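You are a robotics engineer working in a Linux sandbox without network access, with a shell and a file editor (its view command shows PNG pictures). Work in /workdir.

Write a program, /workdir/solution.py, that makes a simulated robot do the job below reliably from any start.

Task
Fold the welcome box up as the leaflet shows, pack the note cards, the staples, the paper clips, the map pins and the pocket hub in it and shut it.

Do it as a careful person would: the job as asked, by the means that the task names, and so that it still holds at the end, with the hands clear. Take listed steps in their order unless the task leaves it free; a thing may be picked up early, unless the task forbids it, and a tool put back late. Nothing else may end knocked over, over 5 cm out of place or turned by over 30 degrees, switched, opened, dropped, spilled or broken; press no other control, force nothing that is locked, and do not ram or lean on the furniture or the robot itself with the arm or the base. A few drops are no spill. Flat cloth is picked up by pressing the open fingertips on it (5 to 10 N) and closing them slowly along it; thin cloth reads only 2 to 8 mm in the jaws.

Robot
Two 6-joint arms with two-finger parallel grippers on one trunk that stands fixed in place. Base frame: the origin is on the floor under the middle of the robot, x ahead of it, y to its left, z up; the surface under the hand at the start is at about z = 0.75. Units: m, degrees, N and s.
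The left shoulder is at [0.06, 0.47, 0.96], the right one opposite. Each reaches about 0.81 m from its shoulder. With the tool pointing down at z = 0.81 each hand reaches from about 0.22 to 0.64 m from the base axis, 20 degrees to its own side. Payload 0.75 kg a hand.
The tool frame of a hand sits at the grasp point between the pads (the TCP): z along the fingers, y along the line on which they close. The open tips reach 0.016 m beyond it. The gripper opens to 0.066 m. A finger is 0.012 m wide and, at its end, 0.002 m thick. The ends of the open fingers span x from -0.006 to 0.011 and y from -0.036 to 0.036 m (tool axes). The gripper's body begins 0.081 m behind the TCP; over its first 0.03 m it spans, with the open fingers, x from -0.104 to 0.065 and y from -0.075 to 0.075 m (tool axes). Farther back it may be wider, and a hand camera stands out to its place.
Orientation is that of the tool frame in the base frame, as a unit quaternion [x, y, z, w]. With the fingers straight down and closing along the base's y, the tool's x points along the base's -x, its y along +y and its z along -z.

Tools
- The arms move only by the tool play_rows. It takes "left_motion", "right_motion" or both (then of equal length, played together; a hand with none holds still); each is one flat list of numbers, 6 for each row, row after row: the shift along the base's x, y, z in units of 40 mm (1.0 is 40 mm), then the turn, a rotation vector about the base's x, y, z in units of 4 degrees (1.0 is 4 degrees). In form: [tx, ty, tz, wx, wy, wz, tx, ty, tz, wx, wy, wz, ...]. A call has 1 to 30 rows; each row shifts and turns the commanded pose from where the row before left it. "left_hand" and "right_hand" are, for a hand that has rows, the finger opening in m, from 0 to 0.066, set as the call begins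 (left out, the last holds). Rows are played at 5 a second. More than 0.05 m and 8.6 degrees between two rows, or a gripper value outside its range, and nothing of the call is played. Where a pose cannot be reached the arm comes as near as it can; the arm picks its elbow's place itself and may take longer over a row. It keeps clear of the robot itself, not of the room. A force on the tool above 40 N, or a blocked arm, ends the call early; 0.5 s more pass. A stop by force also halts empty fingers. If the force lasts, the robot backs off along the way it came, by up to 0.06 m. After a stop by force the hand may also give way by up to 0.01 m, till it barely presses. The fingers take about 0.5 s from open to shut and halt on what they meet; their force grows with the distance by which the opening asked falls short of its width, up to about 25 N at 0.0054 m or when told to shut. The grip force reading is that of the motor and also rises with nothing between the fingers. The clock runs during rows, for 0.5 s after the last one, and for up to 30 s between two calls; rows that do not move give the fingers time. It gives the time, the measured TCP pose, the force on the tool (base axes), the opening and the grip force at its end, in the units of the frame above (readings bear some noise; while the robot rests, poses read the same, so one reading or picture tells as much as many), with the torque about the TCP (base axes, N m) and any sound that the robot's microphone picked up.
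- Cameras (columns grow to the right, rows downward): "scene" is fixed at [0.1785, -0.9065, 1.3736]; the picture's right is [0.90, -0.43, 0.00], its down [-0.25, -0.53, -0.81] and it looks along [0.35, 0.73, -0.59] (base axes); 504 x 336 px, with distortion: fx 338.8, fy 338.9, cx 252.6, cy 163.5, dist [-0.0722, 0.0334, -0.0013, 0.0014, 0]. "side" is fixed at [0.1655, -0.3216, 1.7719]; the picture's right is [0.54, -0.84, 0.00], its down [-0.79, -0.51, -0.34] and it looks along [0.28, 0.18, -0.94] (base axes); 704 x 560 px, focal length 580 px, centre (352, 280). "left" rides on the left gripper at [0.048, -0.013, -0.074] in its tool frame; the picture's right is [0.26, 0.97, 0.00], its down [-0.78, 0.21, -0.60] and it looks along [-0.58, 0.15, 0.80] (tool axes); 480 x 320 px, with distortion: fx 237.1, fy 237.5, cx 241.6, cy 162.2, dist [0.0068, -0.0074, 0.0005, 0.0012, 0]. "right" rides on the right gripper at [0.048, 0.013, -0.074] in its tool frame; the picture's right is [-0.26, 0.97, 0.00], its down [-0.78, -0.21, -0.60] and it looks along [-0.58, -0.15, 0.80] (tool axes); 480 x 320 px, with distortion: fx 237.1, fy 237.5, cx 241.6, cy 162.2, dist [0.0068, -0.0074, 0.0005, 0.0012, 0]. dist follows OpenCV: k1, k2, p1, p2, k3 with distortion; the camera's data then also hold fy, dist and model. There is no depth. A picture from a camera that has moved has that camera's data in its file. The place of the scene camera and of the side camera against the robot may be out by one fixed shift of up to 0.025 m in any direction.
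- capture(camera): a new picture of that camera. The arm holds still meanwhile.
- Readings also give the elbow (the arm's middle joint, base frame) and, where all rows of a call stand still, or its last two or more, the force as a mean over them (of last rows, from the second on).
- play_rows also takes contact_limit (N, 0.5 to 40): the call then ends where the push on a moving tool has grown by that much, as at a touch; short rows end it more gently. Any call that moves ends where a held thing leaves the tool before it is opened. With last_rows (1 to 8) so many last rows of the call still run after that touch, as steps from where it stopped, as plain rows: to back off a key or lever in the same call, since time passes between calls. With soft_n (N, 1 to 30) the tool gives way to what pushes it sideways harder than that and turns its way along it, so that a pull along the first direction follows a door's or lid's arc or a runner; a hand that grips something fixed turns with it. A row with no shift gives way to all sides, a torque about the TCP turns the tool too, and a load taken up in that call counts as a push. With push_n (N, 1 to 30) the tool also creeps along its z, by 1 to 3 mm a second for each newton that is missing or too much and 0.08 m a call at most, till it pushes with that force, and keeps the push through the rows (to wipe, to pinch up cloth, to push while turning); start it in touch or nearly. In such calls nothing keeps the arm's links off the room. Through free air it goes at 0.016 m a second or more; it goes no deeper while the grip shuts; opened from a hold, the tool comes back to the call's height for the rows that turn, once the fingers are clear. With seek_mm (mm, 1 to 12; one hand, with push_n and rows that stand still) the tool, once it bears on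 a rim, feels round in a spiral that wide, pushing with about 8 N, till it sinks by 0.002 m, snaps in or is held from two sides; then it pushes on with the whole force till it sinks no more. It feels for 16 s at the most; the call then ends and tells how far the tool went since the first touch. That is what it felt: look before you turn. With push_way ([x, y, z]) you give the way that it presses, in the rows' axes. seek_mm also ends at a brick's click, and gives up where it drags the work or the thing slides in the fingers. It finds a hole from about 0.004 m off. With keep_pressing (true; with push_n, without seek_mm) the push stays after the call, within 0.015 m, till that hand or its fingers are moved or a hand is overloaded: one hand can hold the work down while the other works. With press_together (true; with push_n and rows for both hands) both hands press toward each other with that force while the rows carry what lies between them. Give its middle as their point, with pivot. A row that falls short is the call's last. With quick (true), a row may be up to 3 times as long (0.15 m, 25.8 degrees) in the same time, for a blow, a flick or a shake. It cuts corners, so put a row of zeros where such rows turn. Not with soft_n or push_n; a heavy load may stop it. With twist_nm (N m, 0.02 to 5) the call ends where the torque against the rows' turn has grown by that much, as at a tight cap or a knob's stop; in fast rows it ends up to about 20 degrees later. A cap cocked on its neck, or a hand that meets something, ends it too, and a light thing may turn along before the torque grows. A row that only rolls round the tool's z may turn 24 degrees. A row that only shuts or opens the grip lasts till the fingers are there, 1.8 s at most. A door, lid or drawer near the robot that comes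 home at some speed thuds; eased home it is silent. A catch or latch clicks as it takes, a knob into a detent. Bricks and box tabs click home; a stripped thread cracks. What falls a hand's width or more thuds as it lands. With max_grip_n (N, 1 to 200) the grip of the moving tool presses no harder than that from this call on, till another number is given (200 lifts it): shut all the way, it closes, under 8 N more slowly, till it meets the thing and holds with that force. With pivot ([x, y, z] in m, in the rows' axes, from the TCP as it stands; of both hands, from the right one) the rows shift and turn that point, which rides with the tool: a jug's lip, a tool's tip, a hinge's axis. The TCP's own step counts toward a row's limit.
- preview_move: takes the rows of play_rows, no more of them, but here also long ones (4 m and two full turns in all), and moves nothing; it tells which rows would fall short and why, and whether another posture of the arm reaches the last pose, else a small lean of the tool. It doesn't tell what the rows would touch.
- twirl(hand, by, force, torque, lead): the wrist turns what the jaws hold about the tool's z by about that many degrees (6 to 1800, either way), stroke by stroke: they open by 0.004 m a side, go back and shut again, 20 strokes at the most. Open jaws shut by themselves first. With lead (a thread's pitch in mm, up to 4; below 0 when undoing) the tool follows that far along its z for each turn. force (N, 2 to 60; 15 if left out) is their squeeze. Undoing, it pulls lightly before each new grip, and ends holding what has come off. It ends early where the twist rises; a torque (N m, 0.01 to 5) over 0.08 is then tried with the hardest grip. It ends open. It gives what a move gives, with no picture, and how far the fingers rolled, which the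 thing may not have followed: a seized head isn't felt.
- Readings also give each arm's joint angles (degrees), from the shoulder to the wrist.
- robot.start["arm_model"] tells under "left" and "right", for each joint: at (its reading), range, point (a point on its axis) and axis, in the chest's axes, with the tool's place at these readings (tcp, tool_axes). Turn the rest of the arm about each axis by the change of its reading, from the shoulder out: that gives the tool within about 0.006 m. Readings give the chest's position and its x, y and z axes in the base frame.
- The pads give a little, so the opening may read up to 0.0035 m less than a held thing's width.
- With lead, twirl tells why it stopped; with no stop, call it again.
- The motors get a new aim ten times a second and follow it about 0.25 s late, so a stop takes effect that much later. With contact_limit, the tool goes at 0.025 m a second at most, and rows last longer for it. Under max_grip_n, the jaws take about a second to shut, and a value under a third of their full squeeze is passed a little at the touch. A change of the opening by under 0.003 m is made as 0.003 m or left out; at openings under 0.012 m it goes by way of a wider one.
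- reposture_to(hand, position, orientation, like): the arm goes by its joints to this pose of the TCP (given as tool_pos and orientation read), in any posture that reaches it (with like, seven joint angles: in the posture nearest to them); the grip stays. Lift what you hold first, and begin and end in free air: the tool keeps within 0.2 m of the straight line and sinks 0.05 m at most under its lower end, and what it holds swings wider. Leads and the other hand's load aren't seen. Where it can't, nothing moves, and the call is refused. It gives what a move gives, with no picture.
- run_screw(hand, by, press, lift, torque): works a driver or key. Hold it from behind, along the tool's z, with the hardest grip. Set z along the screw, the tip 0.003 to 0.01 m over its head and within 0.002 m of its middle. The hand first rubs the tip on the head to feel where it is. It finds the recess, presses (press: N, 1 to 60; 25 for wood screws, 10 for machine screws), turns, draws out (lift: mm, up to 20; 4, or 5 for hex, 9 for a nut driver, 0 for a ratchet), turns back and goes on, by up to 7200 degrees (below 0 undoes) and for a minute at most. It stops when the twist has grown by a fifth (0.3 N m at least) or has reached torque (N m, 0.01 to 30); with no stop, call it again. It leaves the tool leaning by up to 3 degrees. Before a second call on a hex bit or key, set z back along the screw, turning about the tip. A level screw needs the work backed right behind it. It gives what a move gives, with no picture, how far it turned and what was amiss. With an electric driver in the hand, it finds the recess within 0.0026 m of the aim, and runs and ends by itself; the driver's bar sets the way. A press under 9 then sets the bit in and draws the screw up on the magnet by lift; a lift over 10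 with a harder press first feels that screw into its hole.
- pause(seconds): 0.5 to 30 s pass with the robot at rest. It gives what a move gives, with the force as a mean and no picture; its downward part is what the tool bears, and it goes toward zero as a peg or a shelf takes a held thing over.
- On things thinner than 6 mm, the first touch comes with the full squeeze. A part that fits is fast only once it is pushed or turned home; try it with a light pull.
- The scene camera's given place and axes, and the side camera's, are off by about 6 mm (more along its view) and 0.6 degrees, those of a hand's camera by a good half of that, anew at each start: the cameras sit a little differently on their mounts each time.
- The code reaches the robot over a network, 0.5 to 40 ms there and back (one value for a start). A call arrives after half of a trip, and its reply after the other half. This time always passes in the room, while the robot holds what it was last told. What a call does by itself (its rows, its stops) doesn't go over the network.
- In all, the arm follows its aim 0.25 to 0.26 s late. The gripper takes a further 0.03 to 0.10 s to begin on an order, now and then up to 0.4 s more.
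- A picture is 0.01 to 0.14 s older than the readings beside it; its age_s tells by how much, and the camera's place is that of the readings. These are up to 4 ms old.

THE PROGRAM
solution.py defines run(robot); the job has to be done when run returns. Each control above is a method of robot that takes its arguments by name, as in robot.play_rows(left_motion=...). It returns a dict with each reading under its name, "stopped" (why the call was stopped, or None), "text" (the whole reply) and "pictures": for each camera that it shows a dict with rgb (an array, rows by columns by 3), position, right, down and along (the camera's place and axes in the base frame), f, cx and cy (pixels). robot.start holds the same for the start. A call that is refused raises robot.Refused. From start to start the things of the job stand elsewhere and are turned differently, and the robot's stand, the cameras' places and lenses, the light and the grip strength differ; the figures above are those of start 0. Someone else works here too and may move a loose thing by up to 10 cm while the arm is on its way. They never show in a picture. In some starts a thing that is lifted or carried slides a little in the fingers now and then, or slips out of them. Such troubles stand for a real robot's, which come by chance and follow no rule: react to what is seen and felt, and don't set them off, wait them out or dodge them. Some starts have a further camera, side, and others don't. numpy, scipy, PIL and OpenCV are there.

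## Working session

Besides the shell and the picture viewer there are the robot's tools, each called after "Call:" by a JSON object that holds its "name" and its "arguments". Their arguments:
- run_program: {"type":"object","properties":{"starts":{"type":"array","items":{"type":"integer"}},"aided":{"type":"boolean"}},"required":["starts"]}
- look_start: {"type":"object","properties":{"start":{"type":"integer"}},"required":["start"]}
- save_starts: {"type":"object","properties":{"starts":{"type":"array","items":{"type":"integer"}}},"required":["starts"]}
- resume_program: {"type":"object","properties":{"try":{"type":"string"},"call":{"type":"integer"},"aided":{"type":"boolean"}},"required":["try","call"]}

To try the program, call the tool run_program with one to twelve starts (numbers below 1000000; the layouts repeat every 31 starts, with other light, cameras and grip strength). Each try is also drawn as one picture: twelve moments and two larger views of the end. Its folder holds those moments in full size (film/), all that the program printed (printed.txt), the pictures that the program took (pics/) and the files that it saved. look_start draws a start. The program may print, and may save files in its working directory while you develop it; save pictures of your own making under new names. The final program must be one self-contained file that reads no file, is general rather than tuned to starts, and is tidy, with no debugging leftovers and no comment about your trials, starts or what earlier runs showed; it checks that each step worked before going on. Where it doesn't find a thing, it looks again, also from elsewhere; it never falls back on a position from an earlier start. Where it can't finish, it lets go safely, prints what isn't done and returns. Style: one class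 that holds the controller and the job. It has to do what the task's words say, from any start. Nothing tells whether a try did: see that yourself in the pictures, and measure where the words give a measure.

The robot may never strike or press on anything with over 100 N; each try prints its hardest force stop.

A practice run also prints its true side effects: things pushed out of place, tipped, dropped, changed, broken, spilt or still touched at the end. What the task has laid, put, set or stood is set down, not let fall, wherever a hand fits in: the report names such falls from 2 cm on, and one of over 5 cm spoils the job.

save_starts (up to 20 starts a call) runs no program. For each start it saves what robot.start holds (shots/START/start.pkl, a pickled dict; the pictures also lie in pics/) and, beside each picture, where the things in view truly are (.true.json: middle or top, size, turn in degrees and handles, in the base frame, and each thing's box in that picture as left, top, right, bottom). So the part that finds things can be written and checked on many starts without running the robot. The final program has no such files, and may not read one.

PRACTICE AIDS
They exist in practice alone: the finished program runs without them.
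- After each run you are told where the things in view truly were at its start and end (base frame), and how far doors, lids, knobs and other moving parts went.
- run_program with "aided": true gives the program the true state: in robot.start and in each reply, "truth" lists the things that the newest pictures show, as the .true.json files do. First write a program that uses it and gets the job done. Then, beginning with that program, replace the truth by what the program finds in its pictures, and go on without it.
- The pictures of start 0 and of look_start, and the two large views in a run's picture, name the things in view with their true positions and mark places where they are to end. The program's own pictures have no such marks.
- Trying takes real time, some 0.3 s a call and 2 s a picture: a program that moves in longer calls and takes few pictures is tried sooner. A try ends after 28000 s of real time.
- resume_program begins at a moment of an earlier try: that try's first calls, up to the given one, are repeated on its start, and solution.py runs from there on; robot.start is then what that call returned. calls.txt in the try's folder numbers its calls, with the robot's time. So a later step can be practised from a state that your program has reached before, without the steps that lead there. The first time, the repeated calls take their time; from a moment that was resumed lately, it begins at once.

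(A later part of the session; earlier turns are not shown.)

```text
start 66: the program ran to its end; ended at 1152 s after 576 calls; force stops 0; side effects: none; picture: runs/100_start66/film.png
truly, at the start (base frame, m): welcome box middle [0.356, -0.099, 0.751], turned 137.0 degrees; note cards middle [0.5, 0.336, 0.763], turned 58.0 degrees; welcome box inside top [0.355, -0.1, 0.753], turned 137.0 degrees; staples middle [0.554, 0.264, 0.762], turned 143.0 degrees; paper clips middle [0.59, 0.32, 0.764], turned 148.0 degrees; map pins middle [0.632, 0.206, 0.764], turned 141.0 degrees; pocket hub middle [0.669, 0.263, 0.762], turned 147.0 degrees; welcome box front wall middle [0.429, -0.022, 0.751], turned to -0.0 degrees (shut 90.0, open 0.0); welcome box right side middle [0.265, -0.012, 0.751], turned to 0.0 degrees (shut 90.0, open 0.0); welcome box right front ear middle [0.339, 0.066, 0.751], turned to -0.0 degrees (shut 90.0, open 0.0); welcome box wall top middle [0.448, -0.002, 0.751], turned to -0.0 degrees (shut 90.0, open 0.0); welcome box inner wall middle [0.466, 0.018, 0.751], turned to -0.0 degrees (shut 90.0, open 0.0); welcome box back wall middle [0.284, -0.176, 0.751], turned to -0.0 degrees (shut 90.0, open 0.0); welcome box right back ear middle [0.193, -0.089, 0.751], turned to 0.0 degrees (shut 90.0, open 0.0); welcome box left side middle [0.448, -0.185, 0.751], turned to 0.0 degrees (shut 90.0, open 0.0); welcome box left front ear middle [0.521, -0.107, 0.751], turned to -0.0 degrees (shut 90.0, open 0.0)
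truly, at the end (base frame, m): welcome box middle [0.352, -0.159, 0.752], turned -171.0 degrees; note cards middle [0.5, 0.336, 0.763], turned 58.0 degrees; welcome box inside top [0.352, -0.161, 0.753], turned -171.0 degrees; staples middle [0.554, 0.264, 0.762], turned 143.0 degrees; paper clips middle [0.59, 0.32, 0.764], turned 148.0 degrees; map pins middle [0.632, 0.206, 0.764], turned 141.0 degrees; pocket hub middle [0.669, 0.263, 0.762], turned 147.0 degrees; welcome box right lid wing middle [0.269, -0.384, 0.752], turned to 0.2 degrees (shut 90.0, open 0.0); welcome box lid flap middle [0.397, -0.458, 0.752], turned to 0.0 degrees (shut 90.0, open 0.0); welcome box lid middle [0.383, -0.363, 0.751], turned to 0.0 degrees (shut 90.0, open 0.0); welcome box right back ear middle [0.289, -0.247, 0.776], turned to 91.5 degrees (shut 90.0, open 0.0); welcome box back wall middle [0.368, -0.264, 0.751], turned to -0.0 degrees (shut 90.0, open 0.0); welcome box left lid wing middle [0.497, -0.349, 0.752], turned to 0.1 degrees (shut 90.0, open 0.0); welcome box left back ear middle [0.437, -0.225, 0.776], turned to 90.7 degrees (shut 90.0, open 0.0); welcome box right side middle [0.251, -0.175, 0.776], turned to 88.7 degrees (shut 90.0, open 0.0); welcome box left side middle [0.452, -0.144, 0.776], turned to 88.9 degrees (shut 90.0, open 0.0)
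truly, parts that move: welcome box front wall turns from 90 (shut) to 0 (open) degrees: -0 at the start, -2.1 to 40.4 on the way, 12.8 at the end; welcome box right side turns from 90 (shut) to 0 (open) degrees: 0 at the start, 0 to 148.4 on the way, 88.7 at the end; welcome box right front ear turns from 90 (shut) to 0 (open) degrees: -0 at the start, -35.7 to 146.8 on the way, 86.7 at the end; welcome box wall top turns from 90 (shut) to 0 (open) degrees: -0 at the start, -0.2 to 91.2 on the way, 42.4 at the end; welcome box inner wall turns from 90 (shut) to 0 (open) degrees: -0 at the start, -0.9 to 14.8 on the way, -0.1 at the end; welcome box back wall turns from 90 (shut) to 0 (open) degrees: -0 at the start, -0.7 to 1.5 on the way, -0 at the end; welcome box right back ear turns from 90 (shut) to 0 (open) degrees: 0 at the start, -35.6 to 154.4 on the way, 91.5 at the end; welcome box left side turns from 90 (shut) to 0 (open) degrees: 0 at the start, 0 to 148.5 on the way, 88.9 at the end
  return _nanquantile_unchecked(
Not done: locking the front wall, raising the back wall, packing the map pins, packing the staples, packing the paper clips, packing the note cards, packing the pocket hub, shutting the lid; the front wall didn't stay up.

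start 67: the program ran to its end; ended at 1033 s after 498 calls; force stops 0; side effects: none; picture: runs/100_start67/film.png
truly, at the start (base frame, m): welcome box middle [0.359, -0.212, 0.751], turned 160.0 degrees; note cards middle [0.52, 0.068, 0.763], turned -124.0 degrees; welcome box inside top [0.359, -0.213, 0.753], turned 160.0 degrees; staples middle [0.468, 0.143, 0.762], turned -39.0 degrees; paper clips middle [0.43, 0.089, 0.764], turned -34.0 degrees; map pins middle [0.394, 0.205, 0.764], turned -41.0 degrees; pocket hub middle [0.354, 0.15, 0.762], turned -35.0 degrees; welcome box front wall middle [0.396, -0.112, 0.751], turned to -0.0 degrees (shut 90.0, open 0.0); welcome box wall top middle [0.405, -0.087, 0.751], turned to -0.0 degrees (shut 90.0, open 0.0); welcome box left side middle [0.477, -0.255, 0.751], turned to 0.0 degrees (shut 90.0, open 0.0); welcome box inner wall middle [0.414, -0.061, 0.751], turned to -0.0 degrees (shut 90.0, open 0.0); welcome box right side middle [0.241, -0.168, 0.751], turned to 0.0 degrees (shut 90.0, open 0.0); welcome box back wall middle [0.323, -0.311, 0.751], turned to -0.0 degrees (shut 90.0, open 0.0); welcome box left front ear middle [0.514, -0.154, 0.751], turned to -0.0 degrees (shut 90.0, open 0.0); welcome box right front ear middle [0.278, -0.068, 0.751], turned to -0.0 degrees (shut 90.0, open 0.0); goods tray middle [0.442, 0.128, 0.754], turned -127.0 degrees
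truly, at the end (base frame, m): welcome box middle [0.386, -0.247, 0.752], turned 179.0 degrees; note cards middle [0.52, 0.068, 0.763], turned -124.0 degrees; welcome box inside top [0.386, -0.248, 0.753], turned 179.0 degrees; staples middle [0.468, 0.143, 0.762], turned -39.0 degrees; paper clips middle [0.43, 0.089, 0.764], turned -34.0 degrees; map pins middle [0.394, 0.205, 0.764], turned -41.0 degrees; pocket hub middle [0.354, 0.15, 0.762], turned -35.0 degrees; welcome box right back ear middle [0.311, -0.324, 0.775], turned to 91.0 degrees (shut 90.0, open 0.0); welcome box lid middle [0.384, -0.453, 0.752], turned to -0.0 degrees (shut 90.0, open 0.0); welcome box right lid wing middle [0.269, -0.455, 0.752], turned to 0.2 degrees (shut 90.0, open 0.0); welcome box back wall middle [0.385, -0.352, 0.752], turned to 0.0 degrees (shut 90.0, open 0.0); welcome box left back ear middle [0.461, -0.325, 0.777], turned to 91.2 degrees (shut 90.0, open 0.0); welcome box lid flap middle [0.383, -0.549, 0.752], turned to 0.0 degrees (shut 90.0, open 0.0); welcome box right side middle [0.285, -0.246, 0.776], turned to 90.5 degrees (shut 90.0, open 0.0); welcome box left lid wing middle [0.5, -0.457, 0.752], turned to 0.3 degrees (shut 90.0, open 0.0); welcome box left side middle [0.489, -0.248, 0.776], turned to 87.5 degrees (shut 90.0, open 0.0)
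truly, parts that move: welcome box front wall turns from 90 (shut) to 0 (open) degrees: -0 at the start, -3.6 to 0.2 on the way, -0 at the end; welcome box wall top turns from 90 (shut) to 0 (open) degrees: -0 at the start, -0.1 to 30.4 on the way, 9.3 at the end; welcome box left side turns from 90 (shut) to 0 (open) degrees: 0 at the start, 0 to 146.8 on the way, 87.5 at the end; welcome box inner wall turns from 90 (shut) to 0 (open) degrees: -0 at the start, -1.8 to 14.5 on the way, -1.6 at the end; welcome box right side turns from 90 (shut) to 0 (open) degrees: 0 at the start, 0 to 151.8 on the way, 90.5 at the end; welcome box back wall turns from 90 (shut) to 0 (open) degrees: -0 at the start, -1 to 0.2 on the way, 0 at the end; welcome box left front ear turns from 90 (shut) to 0 (open) degrees: -0 at the start, -28.2 to 147.4 on the way, 86.8 at the end; welcome box right front ear turns from 90 (shut) to 0 (open) degrees: -0 at the start, -49.1 to 147.5 on the way, 86.9 at the end
Not done: locking the front wall, raising the back wall, packing the map pins, packing the staples, packing the paper clips, packing the note cards, packing the pocket hub, shutting the lid; the front wall didn't stay up.

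start 68: the program ran to its end; ended at 1015 s after 485 calls; force stops 0; side effects: none; picture: runs/100_start68/film.png
truly, at the start (base frame, m): welcome box middle [0.338, -0.095, 0.751], turned -176.0 degrees; note cards middle [0.398, 0.166, 0.763], turned 179.0 degrees; welcome box inside top [0.338, -0.097, 0.753], turned -176.0 degrees; staples middle [0.432, 0.25, 0.762], turned -96.0 degrees; paper clips middle [0.366, 0.252, 0.764], turned -91.0 degrees; map pins middle [0.444, 0.346, 0.764], turned -98.0 degrees; pocket hub middle [0.376, 0.349, 0.762], turned -92.0 degrees; goods tray middle [0.405, 0.264, 0.754], turned 176.0 degrees; welcome box front wall middle [0.331, 0.01, 0.751], turned to -0.0 degrees (shut 90.0, open 0.0); welcome box wall top middle [0.329, 0.037, 0.751], turned to -0.0 degrees (shut 90.0, open 0.0); welcome box inner wall middle [0.327, 0.064, 0.751], turned to -0.0 degrees (shut 90.0, open 0.0); welcome box left side middle [0.464, -0.087, 0.751], turned to 0.0 degrees (shut 90.0, open 0.0); welcome box left front ear middle [0.456, 0.02, 0.751], turned to -0.0 degrees (shut 90.0, open 0.0); welcome box right side middle [0.213, -0.104, 0.751], turned to 0.0 degrees (shut 90.0, open 0.0); welcome box right front ear middle [0.206, 0.003, 0.751], turned to -0.0 degrees (shut 90.0, open 0.0); welcome box back wall middle [0.346, -0.201, 0.751], turned to -0.0 degrees (shut 90.0, open 0.0)
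truly, at the end (base frame, m): welcome box middle [0.387, -0.242, 0.752], turned -178.0 degrees; note cards middle [0.398, 0.166, 0.763], turned 179.0 degrees; welcome box inside top [0.387, -0.243, 0.753], turned -178.0 degrees; staples middle [0.432, 0.25, 0.762], turned -96.0 degrees; paper clips middle [0.366, 0.252, 0.764], turned -91.0 degrees; map pins middle [0.444, 0.346, 0.764], turned -98.0 degrees; pocket hub middle [0.376, 0.349, 0.762], turned -92.0 degrees; welcome box right back ear middle [0.315, -0.322, 0.775], turned to 90.2 degrees (shut 90.0, open 0.0); welcome box right lid wing middle [0.278, -0.454, 0.752], turned to 0.1 degrees (shut 90.0, open 0.0); welcome box lid middle [0.393, -0.448, 0.751], turned to 0.0 degrees (shut 90.0, open 0.0); welcome box back wall middle [0.39, -0.347, 0.751], turned to -0.0 degrees (shut 90.0, open 0.0); welcome box lid flap middle [0.396, -0.544, 0.752], turned to 0.0 degrees (shut 90.0, open 0.0); welcome box left back ear middle [0.464, -0.317, 0.775], turned to 91.9 degrees (shut 90.0, open 0.0); welcome box right side middle [0.286, -0.245, 0.776], turned to 91.3 degrees (shut 90.0, open 0.0); goods tray middle [0.405, 0.264, 0.754], turned 176.0 degrees; welcome box left lid wing middle [0.508, -0.448, 0.752], turned to 0.2 degrees (shut 90.0, open 0.0)
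truly, parts that move: welcome box front wall turns from 90 (shut) to 0 (open) degrees: -0 at the start, -2.2 to 0.7 on the way, 0 at the end; welcome box wall top turns from 90 (shut) to 0 (open) degrees: -0 at the start, -0.1 to 35.5 on the way, 9.8 at the end; welcome box inner wall turns from 90 (shut) to 0 (open) degrees: -0 at the start, -1.6 to 14.3 on the way, -1.5 at the end; welcome box left side turns from 90 (shut) to 0 (open) degrees: 0 at the start, 0 to 150.3 on the way, 89.9 at the end; welcome box left front ear turns from 90 (shut) to 0 (open) degrees: -0 at the start, -43.1 to 147.1 on the way, 86.8 at the end; welcome box right side turns from 90 (shut) to 0 (open) degrees: 0 at the start, 0 to 152.2 on the way, 91.3 at the end; welcome box right front ear turns from 90 (shut) to 0 (open) degrees: -0 at the start, -50.6 to 147.6 on the way, 87.3 at the end; welcome box back wall turns from 90 (shut) to 0 (open) degrees: -0 at the start, -1.1 to 0.5 on the way, -0 at the end
Not done: locking the front wall, raising the back wall, packing the map pins, packing the staples, packing the paper clips, packing the note cards, packing the pocket hub, shutting the lid; the front wall didn't stay up.

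start 69: the program ran to its end; ended at 1238 s after 623 calls; force stops 0; side effects: none; picture: runs/100_start69/film.png
truly, at the start (base frame, m): welcome box middle [0.452, -0.203, 0.751], turned 160.0 degrees; note cards middle [0.547, 0.265, 0.763], turned -26.0 degrees; welcome box inside top [0.452, -0.205, 0.753], turned 160.0 degrees; staples middle [0.481, 0.203, 0.762], turned 59.0 degrees; paper clips middle [0.539, 0.173, 0.764], turned 64.0 degrees; map pins middle [0.43, 0.121, 0.764], turned 57.0 degrees; pocket hub middle [0.49, 0.089, 0.762], turned 63.0 degrees; welcome box right side middle [0.334, -0.16, 0.751], turned to 0.0 degrees (shut 90.0, open 0.0); welcome box right front ear middle [0.372, -0.059, 0.751], turned to -0.0 degrees (shut 90.0, open 0.0); welcome box right back ear middle [0.298, -0.259, 0.751], turned to 0.0 degrees (shut 90.0, open 0.0); welcome box front wall middle [0.489, -0.104, 0.751], turned to -0.0 degrees (shut 90.0, open 0.0); welcome box wall top middle [0.498, -0.078, 0.751], turned to -0.0 degrees (shut 90.0, open 0.0); welcome box inner wall middle [0.508, -0.053, 0.751], turned to -0.0 degrees (shut 90.0, open 0.0); welcome box back wall middle [0.416, -0.303, 0.751], turned to -0.0 degrees (shut 90.0, open 0.0); goods tray middle [0.499, 0.179, 0.754], turned -29.0 degrees; welcome box right lid wing middle [0.271, -0.36, 0.751], turned to 0.0 degrees (shut 90.0, open 0.0)
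truly, at the end (base frame, m): welcome box middle [0.403, -0.23, 0.752], turned -179.0 degrees; note cards middle [0.547, 0.265, 0.763], turned -26.0 degrees; welcome box inside top [0.403, -0.232, 0.753], turned -179.0 degrees; staples middle [0.481, 0.203, 0.762], turned 59.0 degrees; paper clips middle [0.539, 0.173, 0.764], turned 64.0 degrees; map pins middle [0.43, 0.121, 0.764], turned 57.0 degrees; pocket hub middle [0.49, 0.089, 0.762], turned 63.0 degrees; welcome box right lid wing middle [0.289, -0.441, 0.752], turned to 0.2 degrees (shut 90.0, open 0.0); welcome box right back ear middle [0.328, -0.309, 0.776], turned to 91.0 degrees (shut 90.0, open 0.0); welcome box lid middle [0.405, -0.436, 0.751], turned to -0.0 degrees (shut 90.0, open 0.0); welcome box back wall middle [0.404, -0.336, 0.752], turned to 0.0 degrees (shut 90.0, open 0.0); welcome box lid flap middle [0.406, -0.532, 0.752], turned to 0.0 degrees (shut 90.0, open 0.0); welcome box left back ear middle [0.479, -0.307, 0.776], turned to 91.8 degrees (shut 90.0, open 0.0); welcome box right side middle [0.3, -0.231, 0.776], turned to 88.2 degrees (shut 90.0, open 0.0); welcome box left lid wing middle [0.52, -0.438, 0.752], turned to 0.2 degrees (shut 90.0, open 0.0); welcome box left side middle [0.505, -0.229, 0.776], turned to 88.1 degrees (shut 90.0, open 0.0)
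truly, parts that move: welcome box right side turns from 90 (shut) to 0 (open) degrees: 0 at the start, 0 to 148 on the way, 88.2 at the end; welcome box right front ear turns from 90 (shut) to 0 (open) degrees: -0 at the start, -33.9 to 147.9 on the way, 87.6 at the end; welcome box right back ear turns from 90 (shut) to 0 (open) degrees: 0 at the start, -33.8 to 154.3 on the way, 91 at the end; welcome box front wall turns from 90 (shut) to 0 (open) degrees: -0 at the start, -4.7 to 0.2 on the way, -0 at the end; welcome box wall top turns from 90 (shut) to 0 (open) degrees: -0 at the start, -0.1 to 29 on the way, 8.4 at the end; welcome box inner wall turns from 90 (shut) to 0 (open) degrees: -0 at the start, -1.2 to 14.2 on the way, -1.2 at the end; welcome box back wall turns from 90 (shut) to 0 (open) degrees: -0 at the start, -0.5 to 0.3 on the way, 0 at the end; welcome box right lid wing turns from 90 (shut) to 0 (open) degrees: 0 at the start, 0 to 0.2 on the way, 0.2 at the end
Not done: locking the front wall, raising the back wall, packing the map pins, packing the staples, packing the paper clips, packing the note cards, packing the pocket hub, shutting the lid; the front wall didn't stay up.

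start 71: the program ran to its end; ended at 1097 s after 537 calls; force stops 0; side effects: none; picture: runs/100_start71/film.png
truly, at the start (base frame, m): welcome box middle [0.336, -0.223, 0.751], turned -166.0 degrees; note cards middle [0.459, 0.167, 0.763], turned 36.0 degrees; welcome box inside top [0.336, -0.225, 0.753], turned -166.0 degrees; staples middle [0.483, 0.079, 0.762], turned 121.0 degrees; paper clips middle [0.537, 0.117, 0.764], turned 126.0 degrees; map pins middle [0.532, -0.004, 0.764], turned 119.0 degrees; pocket hub middle [0.588, 0.035, 0.762], turned 125.0 degrees; welcome box front wall middle [0.311, -0.12, 0.751], turned to -0.0 degrees (shut 90.0, open 0.0); welcome box wall top middle [0.305, -0.093, 0.751], turned to -0.0 degrees (shut 90.0, open 0.0); welcome box inner wall middle [0.298, -0.067, 0.751], turned to 0.0 degrees (shut 90.0, open 0.0); goods tray middle [0.513, 0.084, 0.754], turned 33.0 degrees; welcome box left front ear middle [0.433, -0.089, 0.751], turned to -0.0 degrees (shut 90.0, open 0.0); welcome box right front ear middle [0.189, -0.148, 0.751], turned to -0.0 degrees (shut 90.0, open 0.0); welcome box left side middle [0.458, -0.193, 0.751], turned to 0.0 degrees (shut 90.0, open 0.0); welcome box right side middle [0.214, -0.252, 0.751], turned to 0.0 degrees (shut 90.0, open 0.0); welcome box back wall middle [0.361, -0.326, 0.751], turned to -0.0 degrees (shut 90.0, open 0.0)
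truly, at the end (base frame, m): welcome box middle [0.365, -0.238, 0.752], turned 178.0 degrees; note cards middle [0.459, 0.167, 0.763], turned 36.0 degrees; welcome box inside top [0.364, -0.24, 0.753], turned 178.0 degrees; staples middle [0.483, 0.079, 0.762], turned 121.0 degrees; paper clips middle [0.537, 0.117, 0.764], turned 126.0 degrees; map pins middle [0.532, -0.004, 0.764], turned 119.0 degrees; pocket hub middle [0.588, 0.035, 0.762], turned 125.0 degrees; welcome box lid middle [0.359, -0.444, 0.751], turned to -0.0 degrees (shut 90.0, open 0.0); welcome box right back ear middle [0.288, -0.314, 0.775], turned to 91.4 degrees (shut 90.0, open 0.0); welcome box back wall middle [0.362, -0.344, 0.752], turned to 0.0 degrees (shut 90.0, open 0.0); welcome box right lid wing middle [0.243, -0.444, 0.752], turned to 0.4 degrees (shut 90.0, open 0.0); welcome box left back ear middle [0.438, -0.318, 0.776], turned to 90.8 degrees (shut 90.0, open 0.0); welcome box lid flap middle [0.356, -0.54, 0.752], turned to 0.0 degrees (shut 90.0, open 0.0); welcome box left lid wing middle [0.474, -0.451, 0.752], turned to 0.4 degrees (shut 90.0, open 0.0); welcome box right side middle [0.263, -0.235, 0.776], turned to 90.7 degrees (shut 90.0, open 0.0); welcome box left side middle [0.467, -0.241, 0.776], turned to 87.9 degrees (shut 90.0, open 0.0)
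truly, parts that move: welcome box front wall turns from 90 (shut) to 0 (open) degrees: -0 at the start, -3.1 to 0.4 on the way, 0 at the end; welcome box wall top turns from 90 (shut) to 0 (open) degrees: -0 at the start, -0.1 to 30.1 on the way, 8.1 at the end; welcome box inner wall turns from 90 (shut) to 0 (open) degrees: 0 at the start, -2.1 to 14.7 on the way, -1.6 at the end; welcome box left front ear turns from 90 (shut) to 0 (open) degrees: -0 at the start, -29.4 to 148.7 on the way, 87.8 at the end; welcome box right front ear turns from 90 (shut) to 0 (open) degrees: -0 at the start, -47.4 to 147.1 on the way, 86.9 at the end; welcome box left side turns from 90 (shut) to 0 (open) degrees: 0 at the start, 0 to 147.1 on the way, 87.9 at the end; welcome box right side turns from 90 (shut) to 0 (open) degrees: 0 at the start, 0 to 151.4 on the way, 90.7 at the end; welcome box back wall turns from 90 (shut) to 0 (open) degrees: -0 at the start, -0.9 to 0.2 on the way, 0 at the end
  return _nanquantile_unchecked(
Not done: locking the front wall, raising the back wall, packing the map pins, packing the staples, packing the paper clips, packing the note cards, packing the pocket hub, shutting the lid; the front wall didn't stay up.

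start 72: the program ran to its end; ended at 1762 s after 855 calls; force stops 0; side effects: none; picture: runs/100_start72/film.png
truly, at the start (base frame, m): welcome box middle [0.379, -0.212, 0.751], turned 179.0 degrees; note cards middle [0.508, 0.101, 0.763], turned 173.0 degrees; welcome box inside top [0.379, -0.214, 0.753], turned 179.0 degrees; staples middle [0.55, 0.182, 0.762], turned -102.0 degrees; paper clips middle [0.484, 0.191, 0.764], turned -97.0 degrees; map pins middle [0.57, 0.277, 0.764], turned -104.0 degrees; pocket hub middle [0.503, 0.286, 0.762], turned -98.0 degrees; welcome box right front ear middle [0.255, -0.103, 0.751], turned to -0.0 degrees (shut 90.0, open 0.0); welcome box wall top middle [0.38, -0.079, 0.751], turned to -0.0 degrees (shut 90.0, open 0.0); welcome box inner wall middle [0.381, -0.052, 0.751], turned to -0.0 degrees (shut 90.0, open 0.0); welcome box front wall middle [0.38, -0.106, 0.751], turned to -0.0 degrees (shut 90.0, open 0.0); welcome box right side middle [0.253, -0.211, 0.751], turned to 0.0 degrees (shut 90.0, open 0.0); goods tray middle [0.524, 0.198, 0.754], turned 170.0 degrees; welcome box left front ear middle [0.506, -0.106, 0.751], turned to -0.0 degrees (shut 90.0, open 0.0); welcome box right back ear middle [0.253, -0.316, 0.751], turned to 0.0 degrees (shut 90.0, open 0.0); welcome box left side middle [0.505, -0.213, 0.751], turned to 0.0 degrees (shut 90.0, open 0.0)
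truly, at the end (base frame, m): welcome box middle [0.354, -0.059, 0.751], turned -177.0 degrees; note cards middle [0.352, -0.066, 0.762], turned 92.0 degrees; welcome box inside top [0.354, -0.06, 0.753], turned -177.0 degrees; staples middle [0.298, -0.038, 0.761], turned -88.0 degrees; paper clips middle [0.407, -0.028, 0.763], turned -87.0 degrees; map pins middle [0.303, -0.1, 0.763], turned -85.0 degrees; pocket hub middle [0.411, -0.092, 0.761], turned -87.0 degrees; welcome box back wall middle [0.358, -0.141, 0.776], turned to 87.4 degrees (shut 90.0, open 0.0); welcome box right back ear middle [0.284, -0.141, 0.775], turned to 90.7 degrees (shut 90.0, open 0.0); welcome box left back ear middle [0.432, -0.132, 0.775], turned to 90.7 degrees (shut 90.0, open 0.0); goods tray middle [0.524, 0.198, 0.754], turned 170.0 degrees; welcome box lid middle [0.354, -0.066, 0.8], turned to 92.3 degrees (shut 90.0, open 0.0); welcome box right lid wing middle [0.259, -0.068, 0.782], turned to 97.2 degrees (shut 90.0, open 0.0); welcome box right side middle [0.253, -0.065, 0.776], turned to 91.6 degrees (shut 90.0, open 0.0); box leaflet middle [0.725, -0.325, 0.883], turned -88.0 degrees; welcome box left lid wing middle [0.448, -0.057, 0.782], turned to 97.0 degrees (shut 90.0, open 0.0)
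truly, parts that move: welcome box right front ear turns from 90 (shut) to 0 (open) degrees: -0 at the start, -55.1 to 147.8 on the way, 89.6 at the end; welcome box wall top turns from 90 (shut) to 0 (open) degrees: -0 at the start, -0.1 to 98.5 on the way, 90.5 at the end; welcome box inner wall turns from 90 (shut) to 0 (open) degrees: -0 at the start, -0 to 109.5 on the way, 88.6 at the end; welcome box front wall turns from 90 (shut) to 0 (open) degrees: -0 at the start, -4.5 to 90.7 on the way, 89.4 at the end; welcome box right side turns from 90 (shut) to 0 (open) degrees: 0 at the start, 0 to 153.7 on the way, 91.6 at the end; welcome box left front ear turns from 90 (shut) to 0 (open) degrees: -0 at the start, -52 to 147.7 on the way, 89.6 at the end; welcome box right back ear turns from 90 (shut) to 0 (open) degrees: 0 at the start, -55.1 to 155.2 on the way, 90.7 at the end; welcome box left side turns from 90 (shut) to 0 (open) degrees: 0 at the start, 0 to 152.7 on the way, 91.4 at the end

start 73: the program ran to its end; ended at 1033 s after 488 calls; force stops 0; side effects: none; picture: runs/100_start73/film.png
truly, at the start (base frame, m): welcome box middle [0.484, -0.318, 0.751], turned 31.0 degrees; note cards middle [0.48, 0.163, 0.763], turned 78.0 degrees; welcome box inside top [0.483, -0.317, 0.753], turned 31.0 degrees; staples middle [0.556, 0.113, 0.762], turned 163.0 degrees; paper clips middle [0.571, 0.178, 0.764], turned 168.0 degrees; map pins middle [0.648, 0.084, 0.764], turned 161.0 degrees; pocket hub middle [0.664, 0.15, 0.762], turned 167.0 degrees; welcome box lid middle [0.379, -0.14, 0.751], turned to -0.0 degrees (shut 90.0, open 0.0); welcome box back wall middle [0.43, -0.227, 0.751], turned to -0.0 degrees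 (shut 90.0, open 0.0); welcome box left lid wing middle [0.278, -0.196, 0.751], turned to 0.0 degrees (shut 90.0, open 0.0); welcome box left back ear middle [0.323, -0.291, 0.751], turned to 0.0 degrees (shut 90.0, open 0.0); welcome box lid flap middle [0.331, -0.058, 0.751], turned to 0.0 degrees (shut 90.0, open 0.0); welcome box right lid wing middle [0.477, -0.079, 0.751], turned to 0.0 degrees (shut 90.0, open 0.0); welcome box right back ear middle [0.539, -0.164, 0.751], turned to 0.0 degrees (shut 90.0, open 0.0); welcome box left side middle [0.376, -0.382, 0.751], turned to 0.0 degrees (shut 90.0, open 0.0); welcome box right side middle [0.592, -0.254, 0.751], turned to 0.0 degrees (shut 90.0, open 0.0)
truly, at the end (base frame, m): welcome box middle [0.372, -0.214, 0.752], turned 29.0 degrees; note cards middle [0.48, 0.163, 0.763], turned 78.0 degrees; welcome box inside top [0.371, -0.212, 0.753], turned 29.0 degrees; staples middle [0.556, 0.113, 0.762], turned 163.0 degrees; paper clips middle [0.571, 0.178, 0.764], turned 168.0 degrees; map pins middle [0.648, 0.084, 0.764], turned 161.0 degrees; pocket hub middle [0.664, 0.15, 0.762], turned 167.0 degrees; welcome box left front ear middle [0.346, -0.319, 0.777], turned to 86.5 degrees (shut 90.0, open 0.0); welcome box inner wall middle [0.442, -0.341, 0.78], turned to 0.5 degrees (shut 90.0, open 0.0); welcome box wall top middle [0.435, -0.329, 0.758], turned to 53.4 degrees (shut 90.0, open 0.0); welcome box left side middle [0.282, -0.263, 0.776], turned to 87.6 degrees (shut 90.0, open 0.0); welcome box front wall middle [0.423, -0.306, 0.753], turned to 3.8 degrees (shut 90.0, open 0.0); welcome box right front ear middle [0.475, -0.248, 0.776], turned to 86.5 degrees (shut 90.0, open 0.0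); welcome box left back ear middle [0.268, -0.182, 0.777], turned to 90.8 degrees (shut 90.0, open 0.0); welcome box right side middle [0.462, -0.164, 0.776], turned to 88.3 degrees (shut 90.0, open 0.0); welcome box back wall middle [0.321, -0.121, 0.752], turned to 0.1 degrees (shut 90.0, open 0.0)
truly, parts that move: welcome box lid turns from 90 (shut) to 0 (open) degrees: -0 at the start, -0.1 to 2.1 on the way, -0.1 at the end; welcome box back wall turns from 90 (shut) to 0 (open) degrees: -0 at the start, -2.4 to 7.3 on the way, 0.1 at the end; welcome box left lid wing turns from 90 (shut) to 0 (open) degrees: 0 at the start, 0 to 0 on the way, 0 at the end; welcome box left back ear turns from 90 (shut) to 0 (open) degrees: 0 at the start, -28.1 to 153.5 on the way, 90.8 at the end; welcome box lid flap turns from 90 (shut) to 0 (open) degrees: 0 at the start, 0 to 0.5 on the way, 0.4 at the end; welcome box right lid wing turns from 90 (shut) to 0 (open) degrees: 0 at the start, 0 to 0.1 on the way, 0.1 at the end; welcome box right back ear turns from 90 (shut) to 0 (open) degrees: 0 at the start, -31.4 to 154.2 on the way, 91 at the end; welcome box left side turns from 90 (shut) to 0 (open) degrees: 0 at the start, 0 to 147 on the way, 87.6 at the end
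Not done: locking the front wall, raising the back wall, packing the map pins, packing the staples, packing the paper clips, packing the note cards, packing the pocket hub, shutting the lid; the front wall didn't stay up.
```

```bash
cd /workdir && cp solution.py v/sol100.py; ./oo
```

```text
== 100_start31 ls:2,3,3 (134 ls+29) ls:30,4 (178 ls-36) ls:-9,51,70,87 [240  left side doesn't stay up fold] rs:3,4,29,58,84,87 lbe:92 rbe:92 lfe:87 rfe:86 (509 wt+37) wt:37 [534  front wall didn't stay up raise_front] [564  front wall didn't stay up raise_front] [595  front wall didn't stay up raise_front] [626  front wall didn't stay up raise_front] [632 NOT DONE the front wall didn't stay up build_front/persist/raise_front] [END @ 0.406 -0.213 178 rs=88 ls=88 rbe=92 lbe=91 clicks 0] [real 1188 cpu 71 sim 1239.7 calls 635] unsure 2
== 100_start63 ls:12,33,60,86,90 rs:25,50,70,88 lbe:92 rbe:92 lfe:87 rfe:86 wt:13 (389 wt+8) wt:26 (398 wt+7) [clicks 2] llw:36,67,96 rlw:39,65,96 lf:35,59 [736  map pins slipped pack/pack/carry] [828  pocket hub slipped pack/pack/carry] [lid 93 0.99 0.31] [END @ 0.331 -0.119 183 rs=92 wt=92 rbe=90 bw=88 ls=92 l=93 llw=96 lbe=90 rlw=96 clicks 2] [real 1758 cpu 95 sim 1877.1 calls 908] unsure 3
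== 100_start64 rs:31,61,85,89 ls:5,28,55,84 [233   fold/stroke] (238 ls+22 16.4,-5.9mm) (240 ls+22 lbe-19) [250 STOP row 24 (right hand): 43 N] [250   fold_ear] (272 ls+22 lbe-17) [282 STOP row 15 (right hand): 42 N] [282   fold_ear] (290 ls+21 lbe-40) (308 ls+19) lbe:80,93 rbe:94 lfe:86 rfe:86 wt:18,36 [clicks 2] llw:38,67 [608 STOP row 2 (right hand): 52 N] [608   fold/stroke] rlw:41,69,96 lf:34,58 [849  note cards moved pack/pack/carry] [lid 93 0.99 0.31] [END @ 0.336 -0.111 185 rs=91 rbe=90 bw=88 rlw=95 l=93 llw=94 lbe=91 ls=92 clicks 2] [real 1817 cpu 120 sim 1919.2 calls 936] unsure 11
== 100_start66 ls:3 (90 ls+22) ls:24,5,26,53,82,87 rs:6,30,58,84,88 lbe:92 rbe:93 lfe:86 rfe:85 (433 wt-8) wt:14,38 (477 wt-7) [477  front wall didn't stay up raise_front] (507 wt-8) [507  front wall didn't stay up raise_front] (537 wt-7) [537  front wall didn't stay up raise_front] [567  front wall didn't stay up raise_front] [573 NOT DONE the front wall didn't stay up build_front/persist/raise_front] [END @ 0.352 -0.159 189 rs=89 rbe=92 ls=89 lbe=91 clicks 0] [real 1115 cpu 66 sim 1151.8 calls 576] unsure 0
== 100_start67 ls:5,26,59,83,86 rs:21,57,85,90 lbe:92 rbe:92 lfe:86 rfe:87 (371 wt+18) wt:28 [394  front wall didn't stay up raise_front] [425  front wall didn't stay up raise_front] [457  front wall didn't stay up raise_front] [489  front wall didn't stay up raise_front] [495 NOT DONE the front wall didn't stay up build_front/persist/raise_front] [END @ 0.386 -0.247 179 ls=88 rs=90 lbe=91 rbe=91 clicks 0] [real 1019 cpu 60 sim 1033.0 calls 498] unsure 0
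== 100_start68 ls:26,49,69,86,89 rs:35,60,84,90 lbe:93 rbe:91 lfe:86 rfe:86 (358 wt+17) wt:29 (381 wt-6) [381  front wall didn't stay up raise_front] [412  front wall didn't stay up raise_front] [444  front wall didn't stay up raise_front] [476  front wall didn't stay up raise_front] [482 NOT DONE the front wall didn't stay up build_front/persist/raise_front] [END @ 0.387 -0.242 182 rs=91 rbe=90 lbe=92 clicks 0] [real 1002 cpu 60 sim 1015.4 calls 485] unsure 0
== 100_start69 ls:3,10,29,59,81,87 (194 rs+13) rs:13 (215 rs+14) rs:14 (236 rs+15) rs:15 (257 rs+11) rs:11 (278 rs+6) rs:9,28,56,79,87 [358  right side doesn't stay up fold] lbe:93 rbe:92 lfe:86 rfe:87 (495 wt+22) wt:31 [518  front wall didn't stay up raise_front] [550  front wall didn't stay up raise_front] [582  front wall didn't stay up raise_front] [614  front wall didn't stay up raise_front] [620 NOT DONE the front wall didn't stay up build_front/persist/raise_front] [END @ 0.403 -0.23 181 rs=88 rbe=91 ls=88 lbe=92 clicks 0] [real 1176 cpu 68 sim 1238.1 calls 623] unsure 0
== 100_start71 ls:9,33,62,83,87 rs:26,56,85,90 lbe:92 rbe:93 lfe:87 rfe:86 (404 wt+24) wt:32 (413 wt+24) (436 wt-6) [436  front wall didn't stay up raise_front] [467  front wall didn't stay up raise_front] [498  front wall didn't stay up raise_front] [528  front wall didn't stay up raise_front] [534 NOT DONE the front wall didn't stay up build_front/persist/raise_front] [END @ 0.365 -0.238 178 ls=88 rs=91 lbe=91 rbe=91 clicks 0] [real 1072 cpu 66 sim 1097.4 calls 537] unsure 0
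== 100_start72 (79 ls+7) ls:10,29,54,82,89 rs:25,58,86,90 lbe:93 rbe:92 lfe:86 rfe:86 (386 wt+6 iw-6) wt:26 (409 iw-8) (419 iw-8) [clicks 2] (494 llw+7) llw:28,60,97 rlw:42,70,96 lf:39,58 [lid 91 0.98 0.31] [END @ 0.354 -0.059 183 rs=92 rbe=91 l=92 rlw=97 bw=87 llw=97 lbe=91 clicks 2] [real 1646 cpu 91 sim 1762.2 calls 855] unsure 3
== 100_start73 ls:7,39,65,86 rs:22,58,85,88 lbe:92 rbe:93 lfe:85 rfe:85 wt:15,35 (408 fw+18 wt-12) [408  front wall didn't stay up raise_front] (410 fw+17 wt-10) (434 fw+15 wt-8) [434  front wall didn't stay up raise_front] (436 fw+15 wt-8) (460 fw+17 wt-11) [460  front wall didn't stay up raise_front] (462 fw+17 wt-10) (486 fw+15 wt-9) [486  front wall didn't stay up raise_front] [486 NOT DONE the front wall didn't stay up build_front/persist/raise_front] [END @ 0.372 -0.214 29 lbe=91 ls=88 rs=88 lfe=86 fw=4 wt=53 rfe=86 clicks 0] [real 1009 cpu 67 sim 1032.8 calls 488] unsure 0
```

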